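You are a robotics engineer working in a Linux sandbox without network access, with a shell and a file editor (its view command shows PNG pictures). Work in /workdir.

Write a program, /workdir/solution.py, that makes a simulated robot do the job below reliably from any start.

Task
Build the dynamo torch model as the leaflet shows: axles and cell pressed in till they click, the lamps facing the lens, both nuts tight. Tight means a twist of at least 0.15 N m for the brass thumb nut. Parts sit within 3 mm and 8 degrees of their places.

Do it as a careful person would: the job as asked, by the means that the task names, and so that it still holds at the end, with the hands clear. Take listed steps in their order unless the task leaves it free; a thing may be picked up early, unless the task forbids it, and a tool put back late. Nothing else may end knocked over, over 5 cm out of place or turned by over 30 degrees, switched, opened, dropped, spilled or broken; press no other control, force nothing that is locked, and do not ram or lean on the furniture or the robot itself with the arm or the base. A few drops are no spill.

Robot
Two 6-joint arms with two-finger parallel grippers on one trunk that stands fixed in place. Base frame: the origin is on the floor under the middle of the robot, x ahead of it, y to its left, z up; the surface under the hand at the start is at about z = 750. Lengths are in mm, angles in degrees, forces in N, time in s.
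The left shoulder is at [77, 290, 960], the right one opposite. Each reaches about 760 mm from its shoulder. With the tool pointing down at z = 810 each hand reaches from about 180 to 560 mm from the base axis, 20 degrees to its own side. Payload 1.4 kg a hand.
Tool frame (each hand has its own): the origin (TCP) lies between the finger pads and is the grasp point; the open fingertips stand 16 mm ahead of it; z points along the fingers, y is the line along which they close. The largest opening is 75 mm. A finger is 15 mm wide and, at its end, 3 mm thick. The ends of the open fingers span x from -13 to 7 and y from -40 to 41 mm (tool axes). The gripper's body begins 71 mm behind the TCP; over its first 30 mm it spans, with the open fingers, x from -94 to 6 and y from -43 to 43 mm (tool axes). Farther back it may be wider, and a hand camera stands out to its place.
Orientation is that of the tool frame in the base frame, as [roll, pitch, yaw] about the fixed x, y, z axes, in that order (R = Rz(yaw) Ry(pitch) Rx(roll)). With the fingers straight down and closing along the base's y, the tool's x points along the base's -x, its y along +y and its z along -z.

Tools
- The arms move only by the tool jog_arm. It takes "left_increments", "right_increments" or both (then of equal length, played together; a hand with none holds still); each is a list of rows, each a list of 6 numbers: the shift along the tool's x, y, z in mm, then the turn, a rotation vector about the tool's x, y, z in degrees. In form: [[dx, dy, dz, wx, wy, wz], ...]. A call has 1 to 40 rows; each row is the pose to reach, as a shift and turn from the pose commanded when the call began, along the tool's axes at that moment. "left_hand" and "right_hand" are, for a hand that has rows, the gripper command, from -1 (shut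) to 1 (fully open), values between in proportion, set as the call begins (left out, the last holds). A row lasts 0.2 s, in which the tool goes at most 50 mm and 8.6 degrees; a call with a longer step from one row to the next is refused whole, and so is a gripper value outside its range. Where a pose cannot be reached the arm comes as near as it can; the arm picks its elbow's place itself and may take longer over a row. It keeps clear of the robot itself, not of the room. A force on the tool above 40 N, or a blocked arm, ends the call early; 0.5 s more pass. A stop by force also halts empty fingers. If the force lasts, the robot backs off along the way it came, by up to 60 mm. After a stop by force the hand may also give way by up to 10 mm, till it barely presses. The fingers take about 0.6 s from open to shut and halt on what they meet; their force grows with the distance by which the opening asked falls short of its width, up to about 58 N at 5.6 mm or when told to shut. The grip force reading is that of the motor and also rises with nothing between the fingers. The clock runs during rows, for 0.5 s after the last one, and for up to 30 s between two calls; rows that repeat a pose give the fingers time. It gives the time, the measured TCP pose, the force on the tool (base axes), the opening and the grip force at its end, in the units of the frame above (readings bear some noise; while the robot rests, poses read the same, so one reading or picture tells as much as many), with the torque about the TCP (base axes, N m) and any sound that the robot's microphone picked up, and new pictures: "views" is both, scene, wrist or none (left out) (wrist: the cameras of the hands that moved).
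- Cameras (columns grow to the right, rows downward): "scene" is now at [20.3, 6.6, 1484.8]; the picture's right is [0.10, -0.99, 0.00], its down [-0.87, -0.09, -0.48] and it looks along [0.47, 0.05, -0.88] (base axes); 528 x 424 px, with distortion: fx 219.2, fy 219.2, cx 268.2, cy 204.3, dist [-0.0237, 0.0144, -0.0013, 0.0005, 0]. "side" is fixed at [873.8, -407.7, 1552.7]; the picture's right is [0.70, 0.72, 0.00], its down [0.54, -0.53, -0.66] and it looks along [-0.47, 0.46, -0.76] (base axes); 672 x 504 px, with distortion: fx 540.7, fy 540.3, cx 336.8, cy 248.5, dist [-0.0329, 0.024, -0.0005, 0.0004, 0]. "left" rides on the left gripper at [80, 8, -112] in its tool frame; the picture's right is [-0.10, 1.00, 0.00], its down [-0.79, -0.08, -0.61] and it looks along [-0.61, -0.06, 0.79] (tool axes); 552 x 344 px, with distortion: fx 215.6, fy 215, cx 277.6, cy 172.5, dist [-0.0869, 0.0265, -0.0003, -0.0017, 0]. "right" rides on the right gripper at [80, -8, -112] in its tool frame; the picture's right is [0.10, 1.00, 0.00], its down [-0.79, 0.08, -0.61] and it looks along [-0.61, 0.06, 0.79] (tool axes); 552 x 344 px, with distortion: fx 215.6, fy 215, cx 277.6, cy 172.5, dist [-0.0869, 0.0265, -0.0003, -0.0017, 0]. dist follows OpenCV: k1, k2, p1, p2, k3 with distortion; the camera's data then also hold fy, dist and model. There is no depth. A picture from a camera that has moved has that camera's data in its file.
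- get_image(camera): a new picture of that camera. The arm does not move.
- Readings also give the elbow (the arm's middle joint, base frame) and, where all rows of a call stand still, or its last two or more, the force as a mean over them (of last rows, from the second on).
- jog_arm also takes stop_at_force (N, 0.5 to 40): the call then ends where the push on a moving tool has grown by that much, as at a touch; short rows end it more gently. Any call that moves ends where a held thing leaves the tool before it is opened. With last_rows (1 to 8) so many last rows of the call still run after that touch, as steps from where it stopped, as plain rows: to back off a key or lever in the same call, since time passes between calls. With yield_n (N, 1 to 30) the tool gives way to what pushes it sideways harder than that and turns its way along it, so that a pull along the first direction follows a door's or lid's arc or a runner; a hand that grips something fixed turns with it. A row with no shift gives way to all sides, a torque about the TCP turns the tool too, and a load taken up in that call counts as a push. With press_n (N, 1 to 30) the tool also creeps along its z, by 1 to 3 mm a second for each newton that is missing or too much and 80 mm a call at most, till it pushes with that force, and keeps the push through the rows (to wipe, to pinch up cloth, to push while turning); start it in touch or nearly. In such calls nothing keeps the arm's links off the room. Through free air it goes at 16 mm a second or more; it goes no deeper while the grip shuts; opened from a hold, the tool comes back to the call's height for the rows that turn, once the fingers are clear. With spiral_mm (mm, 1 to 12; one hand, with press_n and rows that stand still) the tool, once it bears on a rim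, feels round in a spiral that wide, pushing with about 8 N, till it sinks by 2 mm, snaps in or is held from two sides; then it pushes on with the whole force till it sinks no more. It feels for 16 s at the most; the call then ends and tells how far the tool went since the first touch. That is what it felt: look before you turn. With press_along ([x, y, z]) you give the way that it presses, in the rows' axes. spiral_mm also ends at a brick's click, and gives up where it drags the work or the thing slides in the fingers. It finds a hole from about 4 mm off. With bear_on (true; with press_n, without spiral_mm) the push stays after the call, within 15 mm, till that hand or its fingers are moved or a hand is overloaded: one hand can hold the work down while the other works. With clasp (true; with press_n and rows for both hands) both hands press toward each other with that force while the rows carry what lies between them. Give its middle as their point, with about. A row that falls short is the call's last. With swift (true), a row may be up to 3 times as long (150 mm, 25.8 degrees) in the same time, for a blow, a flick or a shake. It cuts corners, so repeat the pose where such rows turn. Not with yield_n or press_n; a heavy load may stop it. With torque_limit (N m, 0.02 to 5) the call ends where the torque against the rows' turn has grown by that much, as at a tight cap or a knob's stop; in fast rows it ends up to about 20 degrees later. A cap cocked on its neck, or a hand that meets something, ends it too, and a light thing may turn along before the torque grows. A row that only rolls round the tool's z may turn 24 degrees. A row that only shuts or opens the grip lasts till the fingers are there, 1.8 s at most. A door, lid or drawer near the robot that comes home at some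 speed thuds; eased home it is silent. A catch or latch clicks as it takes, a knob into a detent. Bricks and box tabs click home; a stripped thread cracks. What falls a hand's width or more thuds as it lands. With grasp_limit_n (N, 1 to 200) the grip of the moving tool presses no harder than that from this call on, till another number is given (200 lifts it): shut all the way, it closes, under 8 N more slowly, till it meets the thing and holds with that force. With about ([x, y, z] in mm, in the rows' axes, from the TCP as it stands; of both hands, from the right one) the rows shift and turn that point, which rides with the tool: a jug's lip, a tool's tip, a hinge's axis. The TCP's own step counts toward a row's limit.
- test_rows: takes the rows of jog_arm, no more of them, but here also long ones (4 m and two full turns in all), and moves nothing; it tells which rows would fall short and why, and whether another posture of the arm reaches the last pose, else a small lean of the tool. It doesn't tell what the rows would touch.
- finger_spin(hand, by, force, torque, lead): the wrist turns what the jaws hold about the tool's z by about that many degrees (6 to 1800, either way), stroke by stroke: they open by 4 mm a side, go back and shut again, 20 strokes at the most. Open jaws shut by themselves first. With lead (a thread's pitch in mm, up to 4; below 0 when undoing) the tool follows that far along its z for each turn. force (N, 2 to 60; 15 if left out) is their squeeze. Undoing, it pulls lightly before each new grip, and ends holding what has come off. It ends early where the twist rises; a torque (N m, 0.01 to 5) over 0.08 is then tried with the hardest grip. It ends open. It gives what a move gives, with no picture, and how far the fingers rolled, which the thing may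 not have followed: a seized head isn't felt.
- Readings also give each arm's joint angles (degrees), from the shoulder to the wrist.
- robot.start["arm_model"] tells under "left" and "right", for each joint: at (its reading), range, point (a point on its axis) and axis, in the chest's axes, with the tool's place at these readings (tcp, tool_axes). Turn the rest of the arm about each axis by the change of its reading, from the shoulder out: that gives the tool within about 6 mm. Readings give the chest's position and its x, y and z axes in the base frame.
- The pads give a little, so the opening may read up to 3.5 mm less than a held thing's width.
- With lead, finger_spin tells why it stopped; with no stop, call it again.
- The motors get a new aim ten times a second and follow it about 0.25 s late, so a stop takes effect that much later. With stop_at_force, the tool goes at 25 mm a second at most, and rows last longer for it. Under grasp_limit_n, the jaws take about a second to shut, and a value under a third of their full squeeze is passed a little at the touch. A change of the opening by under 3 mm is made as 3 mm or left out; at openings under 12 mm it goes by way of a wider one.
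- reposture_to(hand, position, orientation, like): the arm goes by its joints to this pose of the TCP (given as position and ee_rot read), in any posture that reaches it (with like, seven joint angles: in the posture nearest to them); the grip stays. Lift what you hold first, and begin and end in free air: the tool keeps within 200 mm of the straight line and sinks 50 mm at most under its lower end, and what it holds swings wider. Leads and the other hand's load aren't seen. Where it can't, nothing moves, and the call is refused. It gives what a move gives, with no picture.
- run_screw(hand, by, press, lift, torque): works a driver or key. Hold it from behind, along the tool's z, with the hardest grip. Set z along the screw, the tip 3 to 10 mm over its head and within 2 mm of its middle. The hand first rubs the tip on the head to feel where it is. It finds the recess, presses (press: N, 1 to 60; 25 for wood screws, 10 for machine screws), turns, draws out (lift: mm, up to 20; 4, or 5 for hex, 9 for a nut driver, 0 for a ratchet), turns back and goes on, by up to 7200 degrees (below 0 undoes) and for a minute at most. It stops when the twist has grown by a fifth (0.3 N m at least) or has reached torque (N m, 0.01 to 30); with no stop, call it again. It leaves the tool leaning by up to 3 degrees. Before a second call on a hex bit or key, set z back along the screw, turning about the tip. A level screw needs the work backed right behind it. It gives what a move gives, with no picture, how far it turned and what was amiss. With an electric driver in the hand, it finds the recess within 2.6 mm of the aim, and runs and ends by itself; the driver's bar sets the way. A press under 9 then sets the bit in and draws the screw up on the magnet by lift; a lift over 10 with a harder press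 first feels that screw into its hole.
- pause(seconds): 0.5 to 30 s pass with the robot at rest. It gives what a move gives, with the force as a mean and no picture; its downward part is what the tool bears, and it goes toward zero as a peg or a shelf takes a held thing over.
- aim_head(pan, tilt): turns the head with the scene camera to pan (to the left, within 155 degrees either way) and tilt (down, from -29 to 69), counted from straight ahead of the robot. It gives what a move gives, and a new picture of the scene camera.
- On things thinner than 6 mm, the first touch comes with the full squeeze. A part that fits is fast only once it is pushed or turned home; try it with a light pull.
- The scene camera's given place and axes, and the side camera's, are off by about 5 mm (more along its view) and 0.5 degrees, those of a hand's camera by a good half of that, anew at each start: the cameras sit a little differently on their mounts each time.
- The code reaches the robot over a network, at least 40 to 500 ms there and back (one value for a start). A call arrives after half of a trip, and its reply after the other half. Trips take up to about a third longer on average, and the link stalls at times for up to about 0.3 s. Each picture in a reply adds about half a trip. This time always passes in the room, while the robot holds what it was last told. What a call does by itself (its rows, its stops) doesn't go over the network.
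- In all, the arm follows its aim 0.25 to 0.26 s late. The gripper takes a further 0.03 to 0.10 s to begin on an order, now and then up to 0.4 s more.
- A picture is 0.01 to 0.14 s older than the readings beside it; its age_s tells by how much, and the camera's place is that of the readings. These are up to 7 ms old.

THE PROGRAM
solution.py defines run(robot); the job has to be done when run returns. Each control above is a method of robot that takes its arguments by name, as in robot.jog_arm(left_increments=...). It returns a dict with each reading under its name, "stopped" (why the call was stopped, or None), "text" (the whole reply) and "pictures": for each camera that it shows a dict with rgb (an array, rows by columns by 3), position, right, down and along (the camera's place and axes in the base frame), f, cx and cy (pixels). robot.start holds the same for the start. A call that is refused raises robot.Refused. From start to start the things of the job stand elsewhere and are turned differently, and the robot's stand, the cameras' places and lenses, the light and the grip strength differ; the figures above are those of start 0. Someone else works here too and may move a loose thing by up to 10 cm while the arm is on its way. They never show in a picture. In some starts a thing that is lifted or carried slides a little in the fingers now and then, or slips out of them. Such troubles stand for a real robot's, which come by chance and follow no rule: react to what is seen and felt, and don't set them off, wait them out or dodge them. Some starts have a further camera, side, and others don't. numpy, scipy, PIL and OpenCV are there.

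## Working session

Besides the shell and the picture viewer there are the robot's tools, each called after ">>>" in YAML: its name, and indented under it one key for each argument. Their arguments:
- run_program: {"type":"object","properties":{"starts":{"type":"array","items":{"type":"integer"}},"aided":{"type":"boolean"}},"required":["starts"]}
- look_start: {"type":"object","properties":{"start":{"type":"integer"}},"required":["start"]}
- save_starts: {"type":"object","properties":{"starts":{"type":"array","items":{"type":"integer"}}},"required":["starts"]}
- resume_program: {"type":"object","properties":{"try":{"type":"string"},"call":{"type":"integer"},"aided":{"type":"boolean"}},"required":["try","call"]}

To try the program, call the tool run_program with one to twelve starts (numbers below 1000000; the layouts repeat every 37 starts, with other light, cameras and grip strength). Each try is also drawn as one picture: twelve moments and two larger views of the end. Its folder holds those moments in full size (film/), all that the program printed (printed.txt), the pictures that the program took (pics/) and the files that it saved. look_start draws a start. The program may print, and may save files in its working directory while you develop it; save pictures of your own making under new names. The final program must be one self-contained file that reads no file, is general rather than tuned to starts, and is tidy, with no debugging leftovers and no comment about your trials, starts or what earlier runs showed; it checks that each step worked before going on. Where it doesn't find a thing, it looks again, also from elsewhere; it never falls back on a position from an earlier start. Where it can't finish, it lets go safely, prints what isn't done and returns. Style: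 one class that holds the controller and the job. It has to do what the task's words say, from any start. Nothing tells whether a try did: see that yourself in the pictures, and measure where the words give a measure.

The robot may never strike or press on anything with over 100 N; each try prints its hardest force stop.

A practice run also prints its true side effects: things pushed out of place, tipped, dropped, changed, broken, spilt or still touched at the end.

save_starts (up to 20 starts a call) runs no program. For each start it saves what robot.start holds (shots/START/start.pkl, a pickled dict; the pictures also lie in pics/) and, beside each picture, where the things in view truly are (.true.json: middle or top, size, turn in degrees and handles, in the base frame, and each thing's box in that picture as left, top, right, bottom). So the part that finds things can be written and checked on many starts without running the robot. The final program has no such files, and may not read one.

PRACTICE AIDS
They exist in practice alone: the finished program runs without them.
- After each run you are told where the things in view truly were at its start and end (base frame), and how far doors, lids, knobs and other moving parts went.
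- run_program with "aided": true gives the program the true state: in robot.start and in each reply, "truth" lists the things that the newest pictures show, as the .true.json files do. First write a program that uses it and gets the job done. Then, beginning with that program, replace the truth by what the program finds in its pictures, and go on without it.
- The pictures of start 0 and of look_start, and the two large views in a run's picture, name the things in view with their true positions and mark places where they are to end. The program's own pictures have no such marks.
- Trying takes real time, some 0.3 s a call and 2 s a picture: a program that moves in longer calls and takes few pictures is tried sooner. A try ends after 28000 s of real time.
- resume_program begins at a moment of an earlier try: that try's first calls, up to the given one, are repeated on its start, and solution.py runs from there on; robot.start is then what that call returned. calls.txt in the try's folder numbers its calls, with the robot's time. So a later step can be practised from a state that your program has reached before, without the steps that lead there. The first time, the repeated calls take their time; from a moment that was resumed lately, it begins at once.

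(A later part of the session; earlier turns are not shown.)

View /workdir/v/m.png

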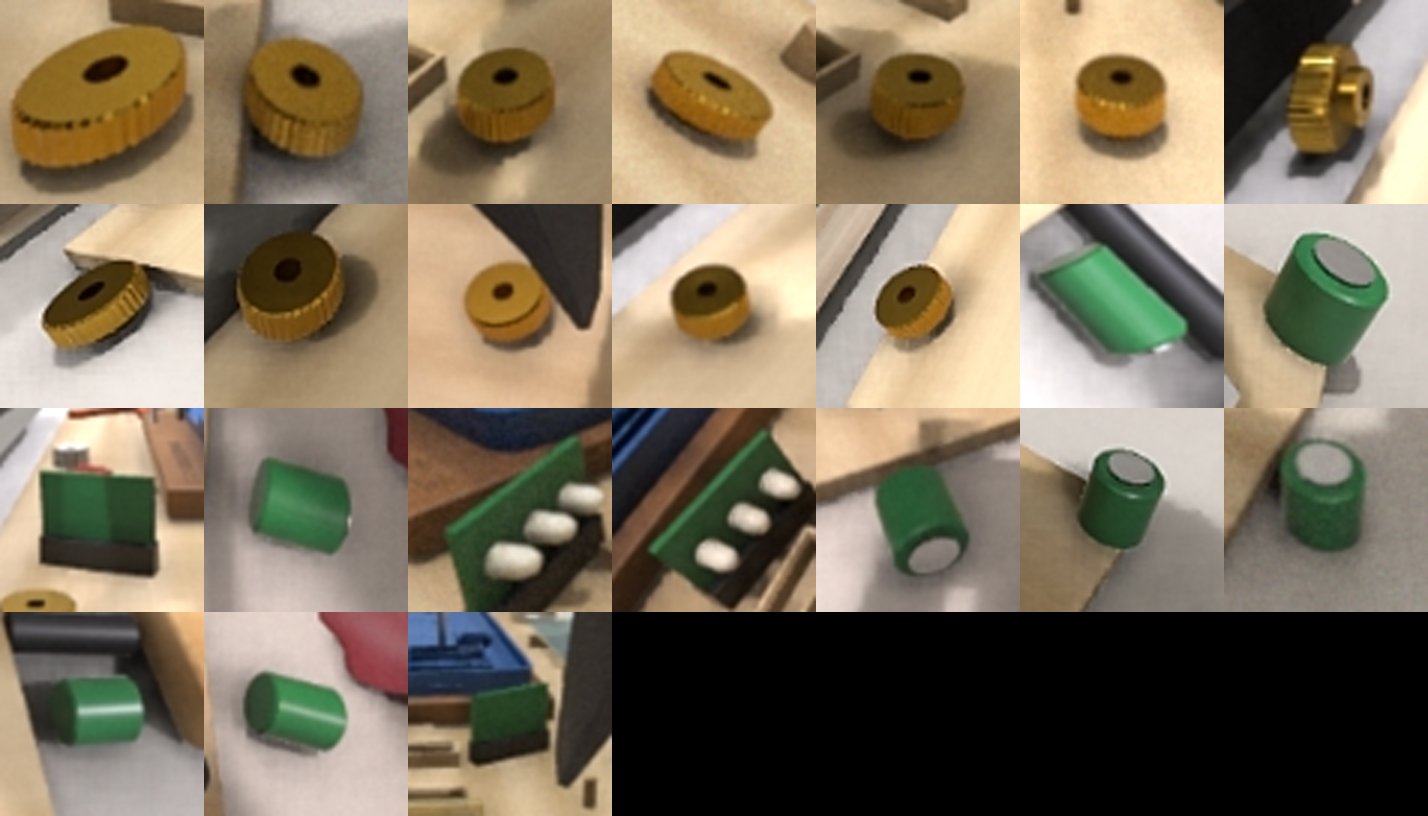

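```bash
cd /workdir && ls && wc -l src/*.py && cat src/a_geometry.py src/b_arm.py
```

```text
V.pkl
V2.pkl
__pycache__
ba0.py
ba1.py
ba2.py
casefit.py
crop.py
cu.py
dev.py
devrun.py
geo.py
grid.py
kin1.py
lib.py
mean_left.pkl
mean_right.pkl
mont.py
pics
pm.py
rect.py
runs
shots
solution.py
src
start0
t1.py
t10.py
t11.py
t12.py
t13.py
t14.py
t2.py
t3.py
t4.py
t5.py
t6.py
t7.py
t8.py
t9.py
tab.py
tab2.py
v
  232 src/a_geometry.py
  123 src/b_arm.py
  110 src/c_fit.py
   54 src/d_models.py
   64 src/e_find.py
   98 src/f_space.py
  228 src/h_robot.py
  909 total
"""Builds the dynamo torch model with two arms, guided by their wrist cameras."""
from types import SimpleNamespace as Record

import cv2
import numpy as np
from scipy.optimize import least_squares
from scipy.spatial.transform import Rotation

X, Y, Z = np.eye(3)


# ---------------------------------------------------------------- rigid frames (mm, degrees)

def turn(vector):
    """Rotation matrix of a rotation vector."""
    return cv2.Rodrigues(np.radians(np.asarray(vector, float)))[0]


def turn_of(matrix):
    """Rotation vector of a rotation matrix."""
    return Rotation.from_matrix(matrix[..., :3, :3]).as_rotvec(degrees=True)


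def frame(place=(0, 0, 0), axes=None):
    pose = np.eye(4)
    pose[:3, 3] = place
    if axes is not None:
        pose[:3, :3] = axes
    return pose


def flat(x, y, z, yaw=0.0):
    """An upright frame, turned about the vertical."""
    return frame((x, y, z), turn(Z * yaw))


def inverse(pose):
    return frame(-pose[:3, 3] @ pose[:3, :3], pose[:3, :3].T)


def carry(pose, points):
    """Points of a frame in the frame's parent."""
    return np.asarray(points, float) @ pose[:3, :3].T + pose[:3, 3]


def nudge(pose, step, pivot=None):
    """The pose shifted by step[:3] and turned by step[3:] about the pivot, in the parent's axes."""
    pivot = pose[:3, 3] if pivot is None else pivot
    axes = turn(step[3:])
    return frame(axes @ (pose[:3, 3] - pivot) + pivot + step[:3], axes @ pose[:3, :3])


def gap(goal, pose):
    """The step that nudges pose to goal."""
    return np.r_[goal[:3, 3] - pose[:3, 3], turn_of(goal[:3, :3] @ pose[:3, :3].T)]


def length(vector):
    return np.linalg.norm(vector, axis=-1)


def unit(vector):
    return vector / np.maximum(length(vector), 1e-9)[..., None]


def heading(vector):
    return np.degrees(np.arctan2(vector[1], vector[0]))


def wrap(angle, period=360.0):
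    return (angle + period / 2) % period - period / 2


def angle_between(a, b):
    return np.degrees(np.arccos(np.clip(unit(a) @ unit(b), -1, 1)))


# ---------------------------------------------------------------- shapes: outlines raised to prisms

def circle(radius, x=0.0, y=0.0):
    angle = np.linspace(0, 2 * np.pi, 4 * int(3.5 + radius / 5), endpoint=False)
    radius *= 1 + (np.pi / len(angle)) ** 2 / 3
    return np.c_[x + radius * np.cos(angle), y + radius * np.sin(angle)]


def oblong(x0, x1, y0, y1, corner=0.0):
    """A rectangle with rounded corners, counter-clockwise from the (x1, y0) corner."""
    points = []
    for k, (x, y) in enumerate(((x1 - corner, y0 + corner), (x1 - corner, y1 - corner),
                                (x0 + corner, y1 - corner), (x0 + corner, y0 + corner))):
        angle = np.radians(90 * k - 90 + np.linspace(0, 90, 6 if corner else 1))
        points += list(np.c_[x + corner * np.cos(angle), y + corner * np.sin(angle)])
    return np.array(points)


def prism(outline, z0, z1, colour, holes=(), pose=None, spacing=2.0):
    """A counter-clockwise outline with holes, raised from z0 to z1, and sample points along its rims."""
    loops = [np.asarray(outline, float)] + [np.asarray(hole, float)[::-1] for hole in holes]
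    start = np.vstack(loops)
    side = np.vstack([np.roll(loop, -1, 0) - loop for loop in loops])
    before = np.vstack([loop - np.roll(loop, 1, 0) for loop in loops])
    counts = np.maximum(1, np.round(length(side) / spacing)).astype(int)
    index = np.repeat(np.arange(len(start)), counts)
    share = np.concatenate([(np.arange(n) + 0.5) / n for n in counts])
    rim = start[index] + side[index] * share[:, None]
    return Record(pose=np.eye(4) if pose is None else pose, start=start, side=side, before=before,
                  low=np.r_[start.min(0), z0], high=np.r_[start.max(0), z1], colour=colour,
                  rim=rim, tangent=unit(side)[index], spacing=spacing,
                  breaks=np.cumsum([len(loop) for loop in loops])[:-1])


def cross2(a, b):
    return a[..., 0] * b[..., 1] - a[..., 1] * b[..., 0]


def placed(shape, pose):
    """The prisms of a shape, each with its pose in the world."""
    return [(solid, pose @ solid.pose) for solid in shape]


def cast(solids, eye, rays):
    """For each ray: the distance to the first solid that it meets, that solid's index and the surface normal."""
    reach = np.full(len(rays), np.inf)
    which = np.full(len(rays), -1)
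    normal = np.zeros((len(rays), 3))
    for number, (solid, pose) in enumerate(solids):
        axes = pose[:3, :3]
        origin = (eye - pose[:3, 3]) @ axes
        local = rays @ axes + 1e-9
        a, b = (solid.low - origin) / local, (solid.high - origin) / local
        enter, leave = np.minimum(a, b).max(1), np.maximum(a, b).min(1)
        index = np.flatnonzero((enter <= leave) & (leave > 0) & (enter < reach))
        if not len(index):
            continue
        local = local[index]
        offset = solid.start - origin[:2]
        facing = cross2(offset, solid.side) < 0
        best, face = np.full(len(index), np.inf), np.zeros((len(index), 3))
        if facing.any():
            side, corner = solid.side[facing], offset[facing]
            slant = cross2(local[:, None], side)
            far = cross2(corner, side) / slant
            along = cross2(corner, local[:, None]) / slant
            height = origin[2] + far * local[:, 2:]
            far[(far < 0) | (along < 0) | (along > 1) | (height < solid.low[2]) | (height > solid.high[2])] = np.inf
            best = far.min(1)
            face[:, :2] = unit(side)[far.argmin(1)][:, ::-1] * (1, -1)
        if not solid.low[2] <= origin[2] <= solid.high[2]:
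            above = origin[2] > solid.high[2]
            far = (b if above else a)[index, 2]
            spot = (local[:, :2] * far[:, None])[:, None] - offset
            straddle = (spot[..., 1] >= 0) != (spot[..., 1] >= solid.side[:, 1])
            left = (cross2(solid.side, spot) > 0) == (solid.side[:, 1] > 0)
            cap = ((straddle & left).sum(1) % 2 == 1) & (far > 0) & (far < best)
            best[cap], face[cap] = far[cap], Z if above else -Z
        nearer = best < reach[index]
        index = index[nearer]
        reach[index], which[index], normal[index] = best[nearer], number, face[nearer] @ axes.T
    return reach, which, normal


def outline_points(solid, pose, eye):
    """Points and directions along the edges of a prism that can show from the eye."""
    origin = (eye - pose[:3, 3]) @ pose[:3, :3]
    facing = cross2(solid.tangent, solid.rim - origin[:2]) > 0
    points, tangents = [], []
    for z, cap in ((solid.low[2], origin[2] < solid.low[2]), (solid.high[2], origin[2] > solid.high[2])):
        shown = facing | cap
        points.append(np.c_[solid.rim[shown], np.full(shown.sum(), z)])
        tangents.append(np.c_[solid.tangent[shown], np.zeros(shown.sum())])
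    offset = solid.start - origin[:2]
    corners = solid.start[(cross2(offset, solid.side) < 0) != (cross2(offset, solid.before) < 0)]
    count = max(1, round((solid.high[2] - solid.low[2]) / solid.spacing))
    for z in solid.low[2] + (np.arange(count) + 0.5) / count * (solid.high[2] - solid.low[2]):
        points.append(np.c_[corners, np.full(len(corners), z)])
        tangents.append(np.tile(Z, (len(corners), 1)))
    return carry(pose, np.vstack(points)), np.vstack(tangents) @ pose[:3, :3].T


# ---------------------------------------------------------------- cameras

def make_view(picture):
    """A picture with its lens and the pose that the robot gives for it."""
    axes = Rotation.from_matrix(np.array([picture["right"], picture["down"], picture["along"]], float).T)
    return Record(rgb=picture["rgb"].astype(np.float32), pose=frame(picture["position"], axes.as_matrix()),
                  focal=np.array([picture["f"], picture.get("fy", picture["f"])], float),
                  centre=np.array([picture["cx"], picture["cy"]], float),
                  dist=np.array(picture.get("dist", np.zeros(5)), float), hidden=None, solids=[])


def distort(view, plain):
    k1, k2, p1, p2, k3 = view.dist
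    x, y = plain[..., 0], plain[..., 1]
    r2 = x * x + y * y
    gain = 1 + r2 * (k1 + r2 * (k2 + r2 * k3))
    return np.stack([x * gain + 2 * p1 * x * y + p2 * (r2 + 2 * x * x),
                     y * gain + p1 * (r2 + 2 * y * y) + 2 * p2 * x * y], -1)


def project(view, points):
    local = (points - view.pose[:3, 3]) @ view.pose[:3, :3]
    plain = np.clip(local[..., :2] / np.maximum(local[..., 2:], 1.0), -3, 3)
    return distort(view, plain) * view.focal + view.centre


def rays_of(view, pixels):
    seen = (np.asarray(pixels, float) - view.centre) / view.focal
    plain = seen.copy()
    for _ in range(6):
        plain += seen - distort(view, plain)
    return unit(np.concatenate([plain, np.ones_like(plain[..., :1])], -1)) @ view.pose[:3, :3].T


def on_level(view, pixels, z):
    """Where the rays through the pixels meet the height z."""
    rays, eye = rays_of(view, pixels), view.pose[:3, 3]
    return eye + rays * ((z - eye[2]) / np.minimum(rays[..., 2:], -1e-3))


def in_sight(view, pixels, border=2):
    """Which pixels lie in the picture and aren't covered by the hand."""
    rows, columns = view.rgb.shape[:2]
    u, v = np.round(pixels[..., 0]).astype(int), np.round(pixels[..., 1]).astype(int)
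    inside = (u >= border) & (u < columns - border) & (v >= border) & (v < rows - border)
    if view.hidden is not None:
        inside &= ~view.hidden[np.clip(v, 0, rows - 1), np.clip(u, 0, columns - 1)]
    return inside


def sample(image, pixels):
    """Image values at a two-dimensional array of pixels."""
    return cv2.remap(image, pixels.astype(np.float32), None, cv2.INTER_LINEAR, borderMode=cv2.BORDER_REPLICATE)


# ---------------------------------------------------------------- arm kinematics

DOWN = np.diag([-1.0, 1.0, -1.0])
MOVING_JOINTS = [0, 1, 3, 4, 5, 6]
SQUARE_POSTURE = np.array([0.0, 0.0, 90.0, 90.0, 90.0, 0.0])


def spin(axis, angles):
    """Rotation matrices about one unit axis for an array of angles."""
    angles = np.radians(np.asarray(angles, float))[..., None, None]
    cross = np.cross(np.eye(3), axis)
    return np.eye(3) + np.sin(angles) * cross + (1 - np.cos(angles)) * (cross @ cross)


def frames(places, axes):
    poses = np.zeros(np.broadcast_shapes(places.shape[:-1], axes.shape[:-2]) + (4, 4))
    poses[..., :3, :3], poses[..., :3, 3], poses[..., 3, 3] = axes, places, 1
    return poses


def forward(chain, angles):
    """The tool's pose at these joint angles, with each joint's point and axis."""
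    moved, points, axes = np.eye(4), [], []
    for k, (point, axis) in enumerate(zip(chain.points, chain.axes)):
        about = spin(axis, angles[..., k] - chain.angles[k])
        moved = moved @ frames(point - about @ point, about)
        points.append(moved[..., :3, :3] @ point + moved[..., :3, 3])
        axes.append(moved[..., :3, :3] @ axis)
    return moved @ chain.tool, np.stack(points, -2), np.stack(axes, -2)


def make_chain(start, hand):
    """An arm's joints in the base frame, brought to the square posture, with the lengths that its inverse needs."""
    model, chest = start["arm_model"][hand], np.array(start["chest position"], float)
    at, limits, points, axes = (np.array(model[key], float)[MOVING_JOINTS] for key in ("at", "range", "point", "axis"))
    given = Record(angles=at, points=points + chest, axes=unit(axes),
                   tool=frame(chest + model["tcp"], Rotation.from_matrix(np.array(model["tool_axes"]).T).as_matrix()))
    tool, points, axes = forward(given, SQUARE_POSTURE)
    points[:, 1], points[2, 0] = points[0, 1], points[1, 0]
    wrist = np.array([points[3, 0], points[0, 1], points[4, 2]])
    points[5] = wrist
    limits[2, 0] = heading((points[3] - points[2])[::2]) + 10
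    return Record(angles=SQUARE_POSTURE, points=points, axes=np.round(axes), limits=limits,
                  tool=frame((tool[0, 3], points[0, 1], tool[2, 3]), DOWN),
                  wrist=(wrist - tool[:3, 3]) * (-1, 0, -1))


def backward(chain, poses):
    """The joint angles for tool poses; a pose out of reach gives angles beyond the limits."""
    base, shoulder, elbow, bend = chain.points[:4]
    wrist = poses[..., :3, :3] @ chain.wrist + poses[..., :3, 3] - base
    swing = np.degrees(np.arctan2(wrist[..., 1], wrist[..., 0]))
    m = spin(Z, -swing) @ poses[..., :3, :3] @ DOWN
    pitch = np.arctan2(m[..., 0, 2], m[..., 2, 2])
    drop = bend[2] - chain.points[5, 2]
    out = length(wrist[..., :2]) + base[0] - shoulder[0] + drop * np.sin(pitch)
    up = wrist[..., 2] + base[2] - shoulder[2] + drop * np.cos(pitch)
    upper, fore = length(elbow - shoulder), length(bend - elbow)
    cosine = (out ** 2 + up ** 2 - upper ** 2 - fore ** 2) / (2 * upper * fore)
    fold = np.arccos(np.clip(cosine, -1, 1))
    lift = np.arctan2(out, up) - np.arctan2(fore * np.sin(fold), upper + fore * np.cos(fold))
    kink = np.arctan2(bend[2] - elbow[2], bend[0] - elbow[0])
    return np.stack([swing * chain.axes[0, 2], np.degrees(lift), np.degrees(fold + kink),
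                     np.degrees(pitch - lift - fold - kink) + 180,
                     90 - np.degrees(np.arcsin(np.clip(m[..., 1, 2], -1, 1))) * chain.axes[4, 0],
                     np.degrees(np.arctan2(m[..., 1, 0], m[..., 1, 1])) * chain.axes[5, 2]], -1)


# An arm's errors: its joints' zeros, their give under the arm's weight, the camera's mount and the arm's foot.
ZEROS, GIVE, MOUNT, FOOT = (slice(k, k + 6) for k in range(0, 24, 6))
ERROR_SPREAD = np.array([3, 3, 3, 3, 3, 3, .01, .1, .15, .4, .4, .01, 3, 3, 3, .3, .3, .3, 10, 10, 5, .4, .4, 1.0])
LINK_MASSES = np.array([0.8, 1.0, 0.4, 0.8])
LINKS_CARRIED = np.arange(6)[:, None] <= np.array([1, 2, 3, 5])


def sag(chain, errors, angles):
    """By how much the links' angles differ from the motors'."""
    tool, points, axes = forward(chain, angles)
    middles = np.stack([points[..., 1:3, :].mean(-2), points[..., 2:4, :].mean(-2), points[..., 4, :],
                        tool[..., :3, :] @ (-30, 0, -80, 1)], -2)
    moment = ((middles[..., None, :, :] - points[..., None, :]) * (LINKS_CARRIED * LINK_MASSES)[..., None]).sum(-2)
    return errors[ZEROS] + errors[GIVE] * (np.cross(moment, -0.00981 * Z) * axes).sum(-1)


def foot_of(errors):
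    return nudge(np.eye(4), errors[FOOT], np.array([350.0, 0.0, 780.0]))


def true_tool(chain, errors, angles):
    """Where the tool truly is at these motor angles."""
    return foot_of(errors) @ forward(chain, angles + sag(chain, errors, angles))[0]


def motor_angles(chain, errors, poses):
    """The motor angles that truly bring the tool to the poses."""
    links = backward(chain, inverse(foot_of(errors)) @ poses)
    return links - sag(chain, errors, links)


def joint_room(chain, errors, poses):
    """By how many degrees the poses stay within the joints' limits."""
    links = backward(chain, inverse(foot_of(errors)) @ poses)
    low, high = np.minimum(links, links - errors[ZEROS]), np.maximum(links, links - errors[ZEROS])
    return np.minimum(low - chain.limits[:, 0], chain.limits[:, 1] - high).min(-1)


def sighting_misses(chain, errors, mount, sightings, landmark):
    """How far each sighting of a landmark puts it from its place."""
    angles, seen = np.array([s.angles for s in sightings]), np.array([s.seen for s in sightings])
    implied = true_tool(chain, errors, angles) @ nudge(mount, errors[MOUNT]) @ seen
    return np.c_[implied[:, :3, 3] - landmark[:3, 3], turn_of(implied[:, :3, :3] @ landmark[:3, :3].T)]


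def fit_errors(chain, errors, mount, sightings, landmark):
    """The arm's errors that best explain its camera's sightings of one landmark."""
    def residuals(scaled):
        misses = sighting_misses(chain, scaled * ERROR_SPREAD, mount, sightings, landmark)
        misses = misses.ravel() / np.tile([0.6, 0.6, 0.6, 0.15, 0.15, 0.15], len(misses))
        return np.r_[misses / (1 + (misses / 3) ** 2) ** 0.25, scaled]

    return least_squares(residuals, errors / ERROR_SPREAD, max_nfev=25).x * ERROR_SPREAD
```

```bash
cd /workdir && cat src/c_fit.py src/d_models.py src/e_find.py
```

```text
# ---------------------------------------------------------------- fitting shapes to pictures

def shade(solids, which, normal):
    """The colours that hit surfaces should show; NaN where that can't be told, as on bright metal."""
    table = np.array([COLOURS[solid.colour] for solid, _ in solids] + [COLOURS["table"]], float)
    upward = np.where(which < 0, 1.0, np.clip(normal[:, 2], 0, 1))
    return table[which] * (0.5 + 0.5 * upward)[:, None]


def find_edges(view, shape, pose, around=(), most=500):
    """The edge points of a shape that should show in a view, with the colour step expected across each."""
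    eye, own = view.pose[:3, 3], placed(shape, pose)
    found = [outline_points(solid, place, eye) for solid, place in own]
    points, tangents = np.vstack([f[0] for f in found]), np.vstack([f[1] for f in found])
    pixels = project(view, points)
    run = project(view, points + tangents) - pixels
    keep = np.flatnonzero(in_sight(view, pixels, 4) & (length(run) > 0.15))
    keep = keep[::max(1, len(keep) // (2 * most))]
    points, tangents, pixels, run = points[keep], tangents[keep], pixels[keep], run[keep]
    across = unit(run)[:, ::-1] * (1, -1)
    solids = own + list(around) + view.solids
    rays = rays_of(view, np.vstack([pixels - 0.8 * across, pixels, pixels + 0.8 * across]))
    reach, which, normal = cast(solids, eye, rays)
    colours = shade(solids, which, normal).reshape(3, -1, 3)
    reach, which = reach.reshape(3, -1), which.reshape(3, -1)
    distance = length(points - eye)
    mine = (which >= 0) & (which < len(own))
    covered = (reach[1] < distance - 0.8) | (~mine & (reach < distance - 4)).any(0)
    step = colours[2] - colours[0]
    unknown = np.isnan(step).any(1)
    strength = np.where(unknown, 0.3, length(np.nan_to_num(step)) / (length(np.nan_to_num(colours).sum(0)) / 3 + 30))
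    outer = mine[0] != mine[2]
    keep = ~covered & (strength > 0.12) & (mine[0] | mine[2]) & ((which[0] != which[2]) | ~unknown)
    return Record(view=view, points=carry(inverse(pose), points[keep]), tangents=tangents[keep] @ pose[:3, :3],
                  step=unit(np.nan_to_num(step[keep])), unknown=unknown[keep], outer=outer[keep],
                  weight=np.minimum(length(run[keep]), 1.5))


def measure_edges(edges, pose, span):
    """For each edge point: its normal in the picture, and the contrast along it from -span to span pixels."""
    view, points = edges.view, carry(pose, edges.points)
    pixels = project(view, points)
    along = unit(project(view, points + edges.tangents @ pose[:3, :3].T) - pixels)
    across = along[:, ::-1] * (1, -1)
    offsets = np.arange(-2 * span - 2, 2 * span + 3) / 2
    line = pixels[:, None] + across[:, None] * offsets[:, None]
    profile = sum(sample(view.rgb, line + k * along[:, None]) for k in (-1, 0, 1)) / 3
    step = profile[:, 4:] + profile[:, 3:-1] - profile[:, 1:-3] - profile[:, :-4]
    level = length(profile[:, 2:-2].mean(1))[:, None] + 60
    contrast = np.where(edges.unknown[:, None], length(step), (step * edges.step[:, None]).sum(2)) / (2 * level)
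    return points, across, contrast * in_sight(view, line[:, 2:-2], 1)


def edge_offsets(contrast, span):
    """The likeliest edge in each contrast profile: its offset in pixels and how clear it is (0 to 1)."""
    offsets = np.arange(-2 * span + 1, 2 * span) / 2
    middle = contrast[:, 1:-1]
    peak = (middle >= contrast[:, :-2]) & (middle > contrast[:, 2:])
    merit = np.where(peak, np.minimum(middle, 0.1 + 0.4 * middle), 0) * np.exp(-(offsets / span) ** 2)
    best, rows = merit.argmax(1), np.arange(len(contrast))
    a, b, c = (contrast[rows, best + k] for k in range(3))
    shift = np.clip(0.25 * (a - c) / np.minimum(a - 2 * b + c, -1e-6), -0.25, 0.25)
    return offsets[best] + shift, np.clip((b - 0.02) / 0.08, 0, 1) * (merit[rows, best] > 0)


def pixel_jacobian(view, points, across, pivot):
    """How far the points move along their normals in the picture for a nudge about the pivot."""
    pixels = project(view, points)
    shift = np.stack([((project(view, points + 0.1 * axis) - pixels) * across).sum(1) * 10 for axis in (X, Y, Z)], 1)
    return np.c_[shift, np.radians(np.cross(points - pivot, shift))]


def fit_shape(views, shape, pose, spread, around=(), spans=(6, 4, 3, 2, 2), home=None):
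    """Moves a shape till its edges lie on those of the pictures.

    spread is how far it may be from home, as six standard deviations or as a covariance of the nudge.
    The result holds the pose, the share of edges that were found and the pose's information matrix.
    """
    home = pose if home is None else home
    spread = np.asarray(spread, float)
    prior = np.linalg.inv(spread) if spread.ndim == 2 else np.diag(spread ** -2.0)
    result = Record(pose=pose, share=0.0, count=0, information=np.zeros((6, 6)))
    edge_sets, drift = [], np.inf
    for span in spans:
        if drift > 1.5:
            edge_sets, drift = [find_edges(view, shape, pose, around) for view in views], 0.0
            edge_sets = [edges for edges in edge_sets if len(edges.points) > 3]
            if not edge_sets:
                return result
        rows, misses, clear, weights = [], [], [], []
        for edges in edge_sets:
            points, across, contrast = measure_edges(edges, pose, span)
            miss, clarity = edge_offsets(contrast, span)
            rows.append(pixel_jacobian(edges.view, points, across, pose[:3, 3]))
            misses.append(miss)
            clear.append(clarity)
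            weights.append(edges.weight)
        rows, misses, clear, weights = np.vstack(rows), *map(np.concatenate, (misses, clear, weights))
        step, pull = np.zeros(6), prior @ gap(home, pose)
        for scale in np.geomspace(span, max(0.6, span / 4), 6):
            weight = weights * clear / (1 + ((misses - rows @ step) / scale) ** 2) ** 2
            information = (rows * weight[:, None]).T @ rows
            step = np.linalg.solve(information + prior, rows.T @ (weight * misses) + pull)
        pose = nudge(pose, step)
        drift += np.abs(rows @ step).max()
        found = weights * clear * np.exp(-((misses - rows @ step) / 1.2) ** 2)
        result = Record(pose=pose, share=found.sum() / weights.sum(), count=found.sum(), information=information)
    return result


# ---------------------------------------------------------------- the things of the job (mm)

TABLE_TOP, BOARD_TOP = 750.0, 760.0
METAL = (np.nan, np.nan, np.nan)
COLOURS = dict(table=(200, 200, 200), board=(215, 195, 155), brown=(150, 110, 85), blue=(65, 110, 175), steel=METAL,
               orange=(225, 115, 65), black=(55, 55, 58), white=(225, 225, 225), copper=(175, 100, 55),
               grey=(80, 80, 84), yellow=(195, 170, 90), red=(190, 50, 45), green=(55, 135, 70),
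               amber=(205, 188, 120), glass=(125, 165, 170), brass=(190, 145, 45), hand=(45, 45, 47))

# The case's frame: x toward the lens, y away from the lever's side, z up from what it stands on.
FLOOR = 26.0
HOLE_A, HOLE_B, HOLE_LEVER = (-70.3, 17.1), (-18.0, 31.7), (15.2, -24.0)
STUDS, CELL_RING = ((-128.8, 12.4), (62.35, 12.4)), (30.2, 40.4)


def disc(radius, z0, z1, colour, bore=0.0, at=(0.0, 0.0)):
    return prism(circle(radius, *at), z0, z1, colour, [circle(bore, *at)] if bore else [])


def block(x0, x1, y0, y1, z0, z1, colour, wall=0.0, spacing=2.0):
    hollow = [oblong(x0 + wall, x1 - wall, y0 + wall, y1 - wall)] if wall else []
    return prism(oblong(x0, x1, y0, y1), z0, z1, colour, hollow, spacing=spacing)


def case_shape():
    outer, inner = oblong(-145.8, 145.8, -42.9, 67.7, 14.1), oblong(-142.7, 142.7, -39.8, 64.6, 10.9)
    rim = np.vstack([[4.2, -42.9], outer, [-75.6, -42.9], [-75.6, -39.8], inner[::-1], [4.2, -39.8]])
    holes = [circle(4.3, *at) for at in (HOLE_A, HOLE_B, HOLE_LEVER)]
    return [block(-155, 155, -78, 78, 2.4, FLOOR - 8, "brown", spacing=3),
            prism(outer, FLOOR - 8, FLOOR, "blue", holes, spacing=3),
            prism(rim, FLOOR, FLOOR + 8.6, "blue", spacing=3),
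            block(42.5, 74.2, -34.8, -13.4, FLOOR, FLOOR + 8.1, "blue", 2.6, 3),
            *(block(x0, x1, -16.1, 40.8, FLOOR, FLOOR + 10.9, "blue", 2.6, 3)
              for x0, x1 in ((77.0, 94.0), (99.1, 126.0), (128.3, 140.0))),
            disc(14.7, FLOOR, FLOOR + 7.7, "blue", 11.8, CELL_RING),
            *(disc(2.9, FLOOR, FLOOR + 64.5, "steel", at=at) for at in STUDS),
            *(disc(2.7, FLOOR - 8, FLOOR + 10.8, "steel", at=at) for at in ((-85.4, -47.7), (-82.8, -70.7)))]


CASE = case_shape()

# The board's frame lies on its top, with the axes of the robot's base when it stands square.
CUPS = ((132, -215), (132, -270), (132, -325))
BOARD = [block(-160, 175, -375, 375, -10, 0, "board", spacing=6),
         *(disc(7.5, 0, 16, "board", 4.8, at) for at in CUPS),
         *(disc(2.5, 0, 10, "board", at=(67, y)) for y in (-215, -270)),
         *(block(-46.5, 10.5, y - half, y + half, 0, 10, "board", 2.5)
           for y, half in ((-214, 8.5), (-275, 13.5), (-340, 6))),
         *(block(105, 169, y - 4, y + 4, 0, 14, "board") for y in (-60, 60))]
CLUTTER = [block(55, 300, -680, -425, -10, 30, "board"), block(-120, 80, -660, -425, -10, 70, "red"),
           block(235, 420, 255, 460, -10, 70, "orange"), block(280, 600, -900, 900, -10, 500, "white")]
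STAND = block(-200, 166, -435, 435, 0, 866, "black", spacing=50)


# ---------------------------------------------------------------- finding things

def make_grid(middle, reach, cell):
    """Points of a level grid round a middle, as rows along x and columns along y."""
    x, y = (m + np.arange(-r, r + cell / 2, cell) for m, r in zip(middle[:2], reach))
    return np.stack(np.broadcast_arrays(x[:, None], y[None], 0.0), -1)


def scan(views, shape, pose, offsets, around=(), most=60):
    """How well a shape's edges would match the pictures at each offset from a pose (0 to 1)."""
    total, weight = np.zeros(len(offsets)), 1e-6
    for view in views:
        edges = find_edges(view, shape, pose, around, most)
        if len(edges.points) < 4:
            continue
        points = carry(pose, edges.points)
        run = project(view, points + edges.tangents @ pose[:3, :3].T) - project(view, points)
        across, pixels = 1.5 * unit(run)[:, ::-1] * (1, -1), project(view, points + offsets[:, None])
        ahead, behind = sample(view.rgb, pixels + across), sample(view.rgb, pixels - across)
        step = np.where(edges.unknown, 0.7 * length(ahead - behind), ((ahead - behind) * edges.step).sum(-1))
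        contrast = np.clip(step / (length(ahead + behind) / 2 + 60) / 0.2, -0.5, 1)
        total += (contrast * in_sight(view, pixels)) @ edges.weight
        weight += edges.weight.sum()
    return total / weight


def find_oblong(evidence, grid, halves, yaws):
    """The level pose of the oblong that has most evidence along the inside of its rim and least along the outside."""
    cell = grid[1, 0, 0] - grid[0, 0, 0]
    window, guesses = make_grid((0, 0), [cell * (length(halves) // cell + 6)] * 2, cell), []
    for yaw in yaws:
        beyond = (np.abs(window @ turn(Z * yaw))[..., :2] - halves).max(-1)
        band = (-np.clip(beyond / cell, -1, 1) * (np.abs(beyond) < 28)).astype(np.float32)
        score = cv2.filter2D(evidence.astype(np.float32), -1, band, borderType=cv2.BORDER_CONSTANT)
        guesses.append((score.max(), *grid.reshape(-1, 3)[score.argmax(), :2], yaw))
    _, x, y, yaw = max(guesses)
    return flat(x, y, BOARD_TOP, yaw)


def find_case(views, around, spread):
    """The best fit of the case anywhere in the pictures, found by its blue tray."""
    grid, blue = make_grid((420, 80), (360, 600), 6) + Z * (BOARD_TOP + FLOOR), 0
    for view in views:
        pixels = project(view, grid)
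        red, _, bluish = np.moveaxis(sample(view.rgb, pixels), -1, 0)
        blue += in_sight(view, pixels) * np.where(bluish > 1.45 * red + 6, 1, -0.3)
    tray = find_oblong(blue, grid, (146, 55), np.arange(0, 180, 4.0))
    poses = [tray @ flat(0, 0, 0, half) @ frame((0, -12.4, 0)) for half in (0, 180)]
    return max((fit_shape(views, CASE, pose, spread, around, (14, 10, 8, 6, 4, 3, 2, 2)) for pose in poses),
               key=lambda fit: fit.share)


def find_board(view, around):
    """The best fit of the wooden board on the white table."""
    grid = make_grid((420, 80), (330, 660), 6) + Z * BOARD_TOP
    pixels = project(view, grid)
    colours = sample(view.rgb, pixels) + 1
    warmth = np.log(colours[..., 0] / colours[..., 2])
    bright = in_sight(view, pixels) & (colours[..., 0] > 0.6 * np.percentile(colours[..., 0], 80))
    wooden = np.clip((warmth - np.percentile(warmth[bright], 20) - 0.12) / 0.08, -1, 1)
    pose = find_oblong(wooden * bright, grid, (167.5, 375), np.arange(-20, 21, 2.0)) @ frame((-7.5, 0, 0))
    return fit_shape([view], BOARD, pose, (5, 5, 0.01, 0.01, 0.01, 1), around, (3, 2, 2))
```

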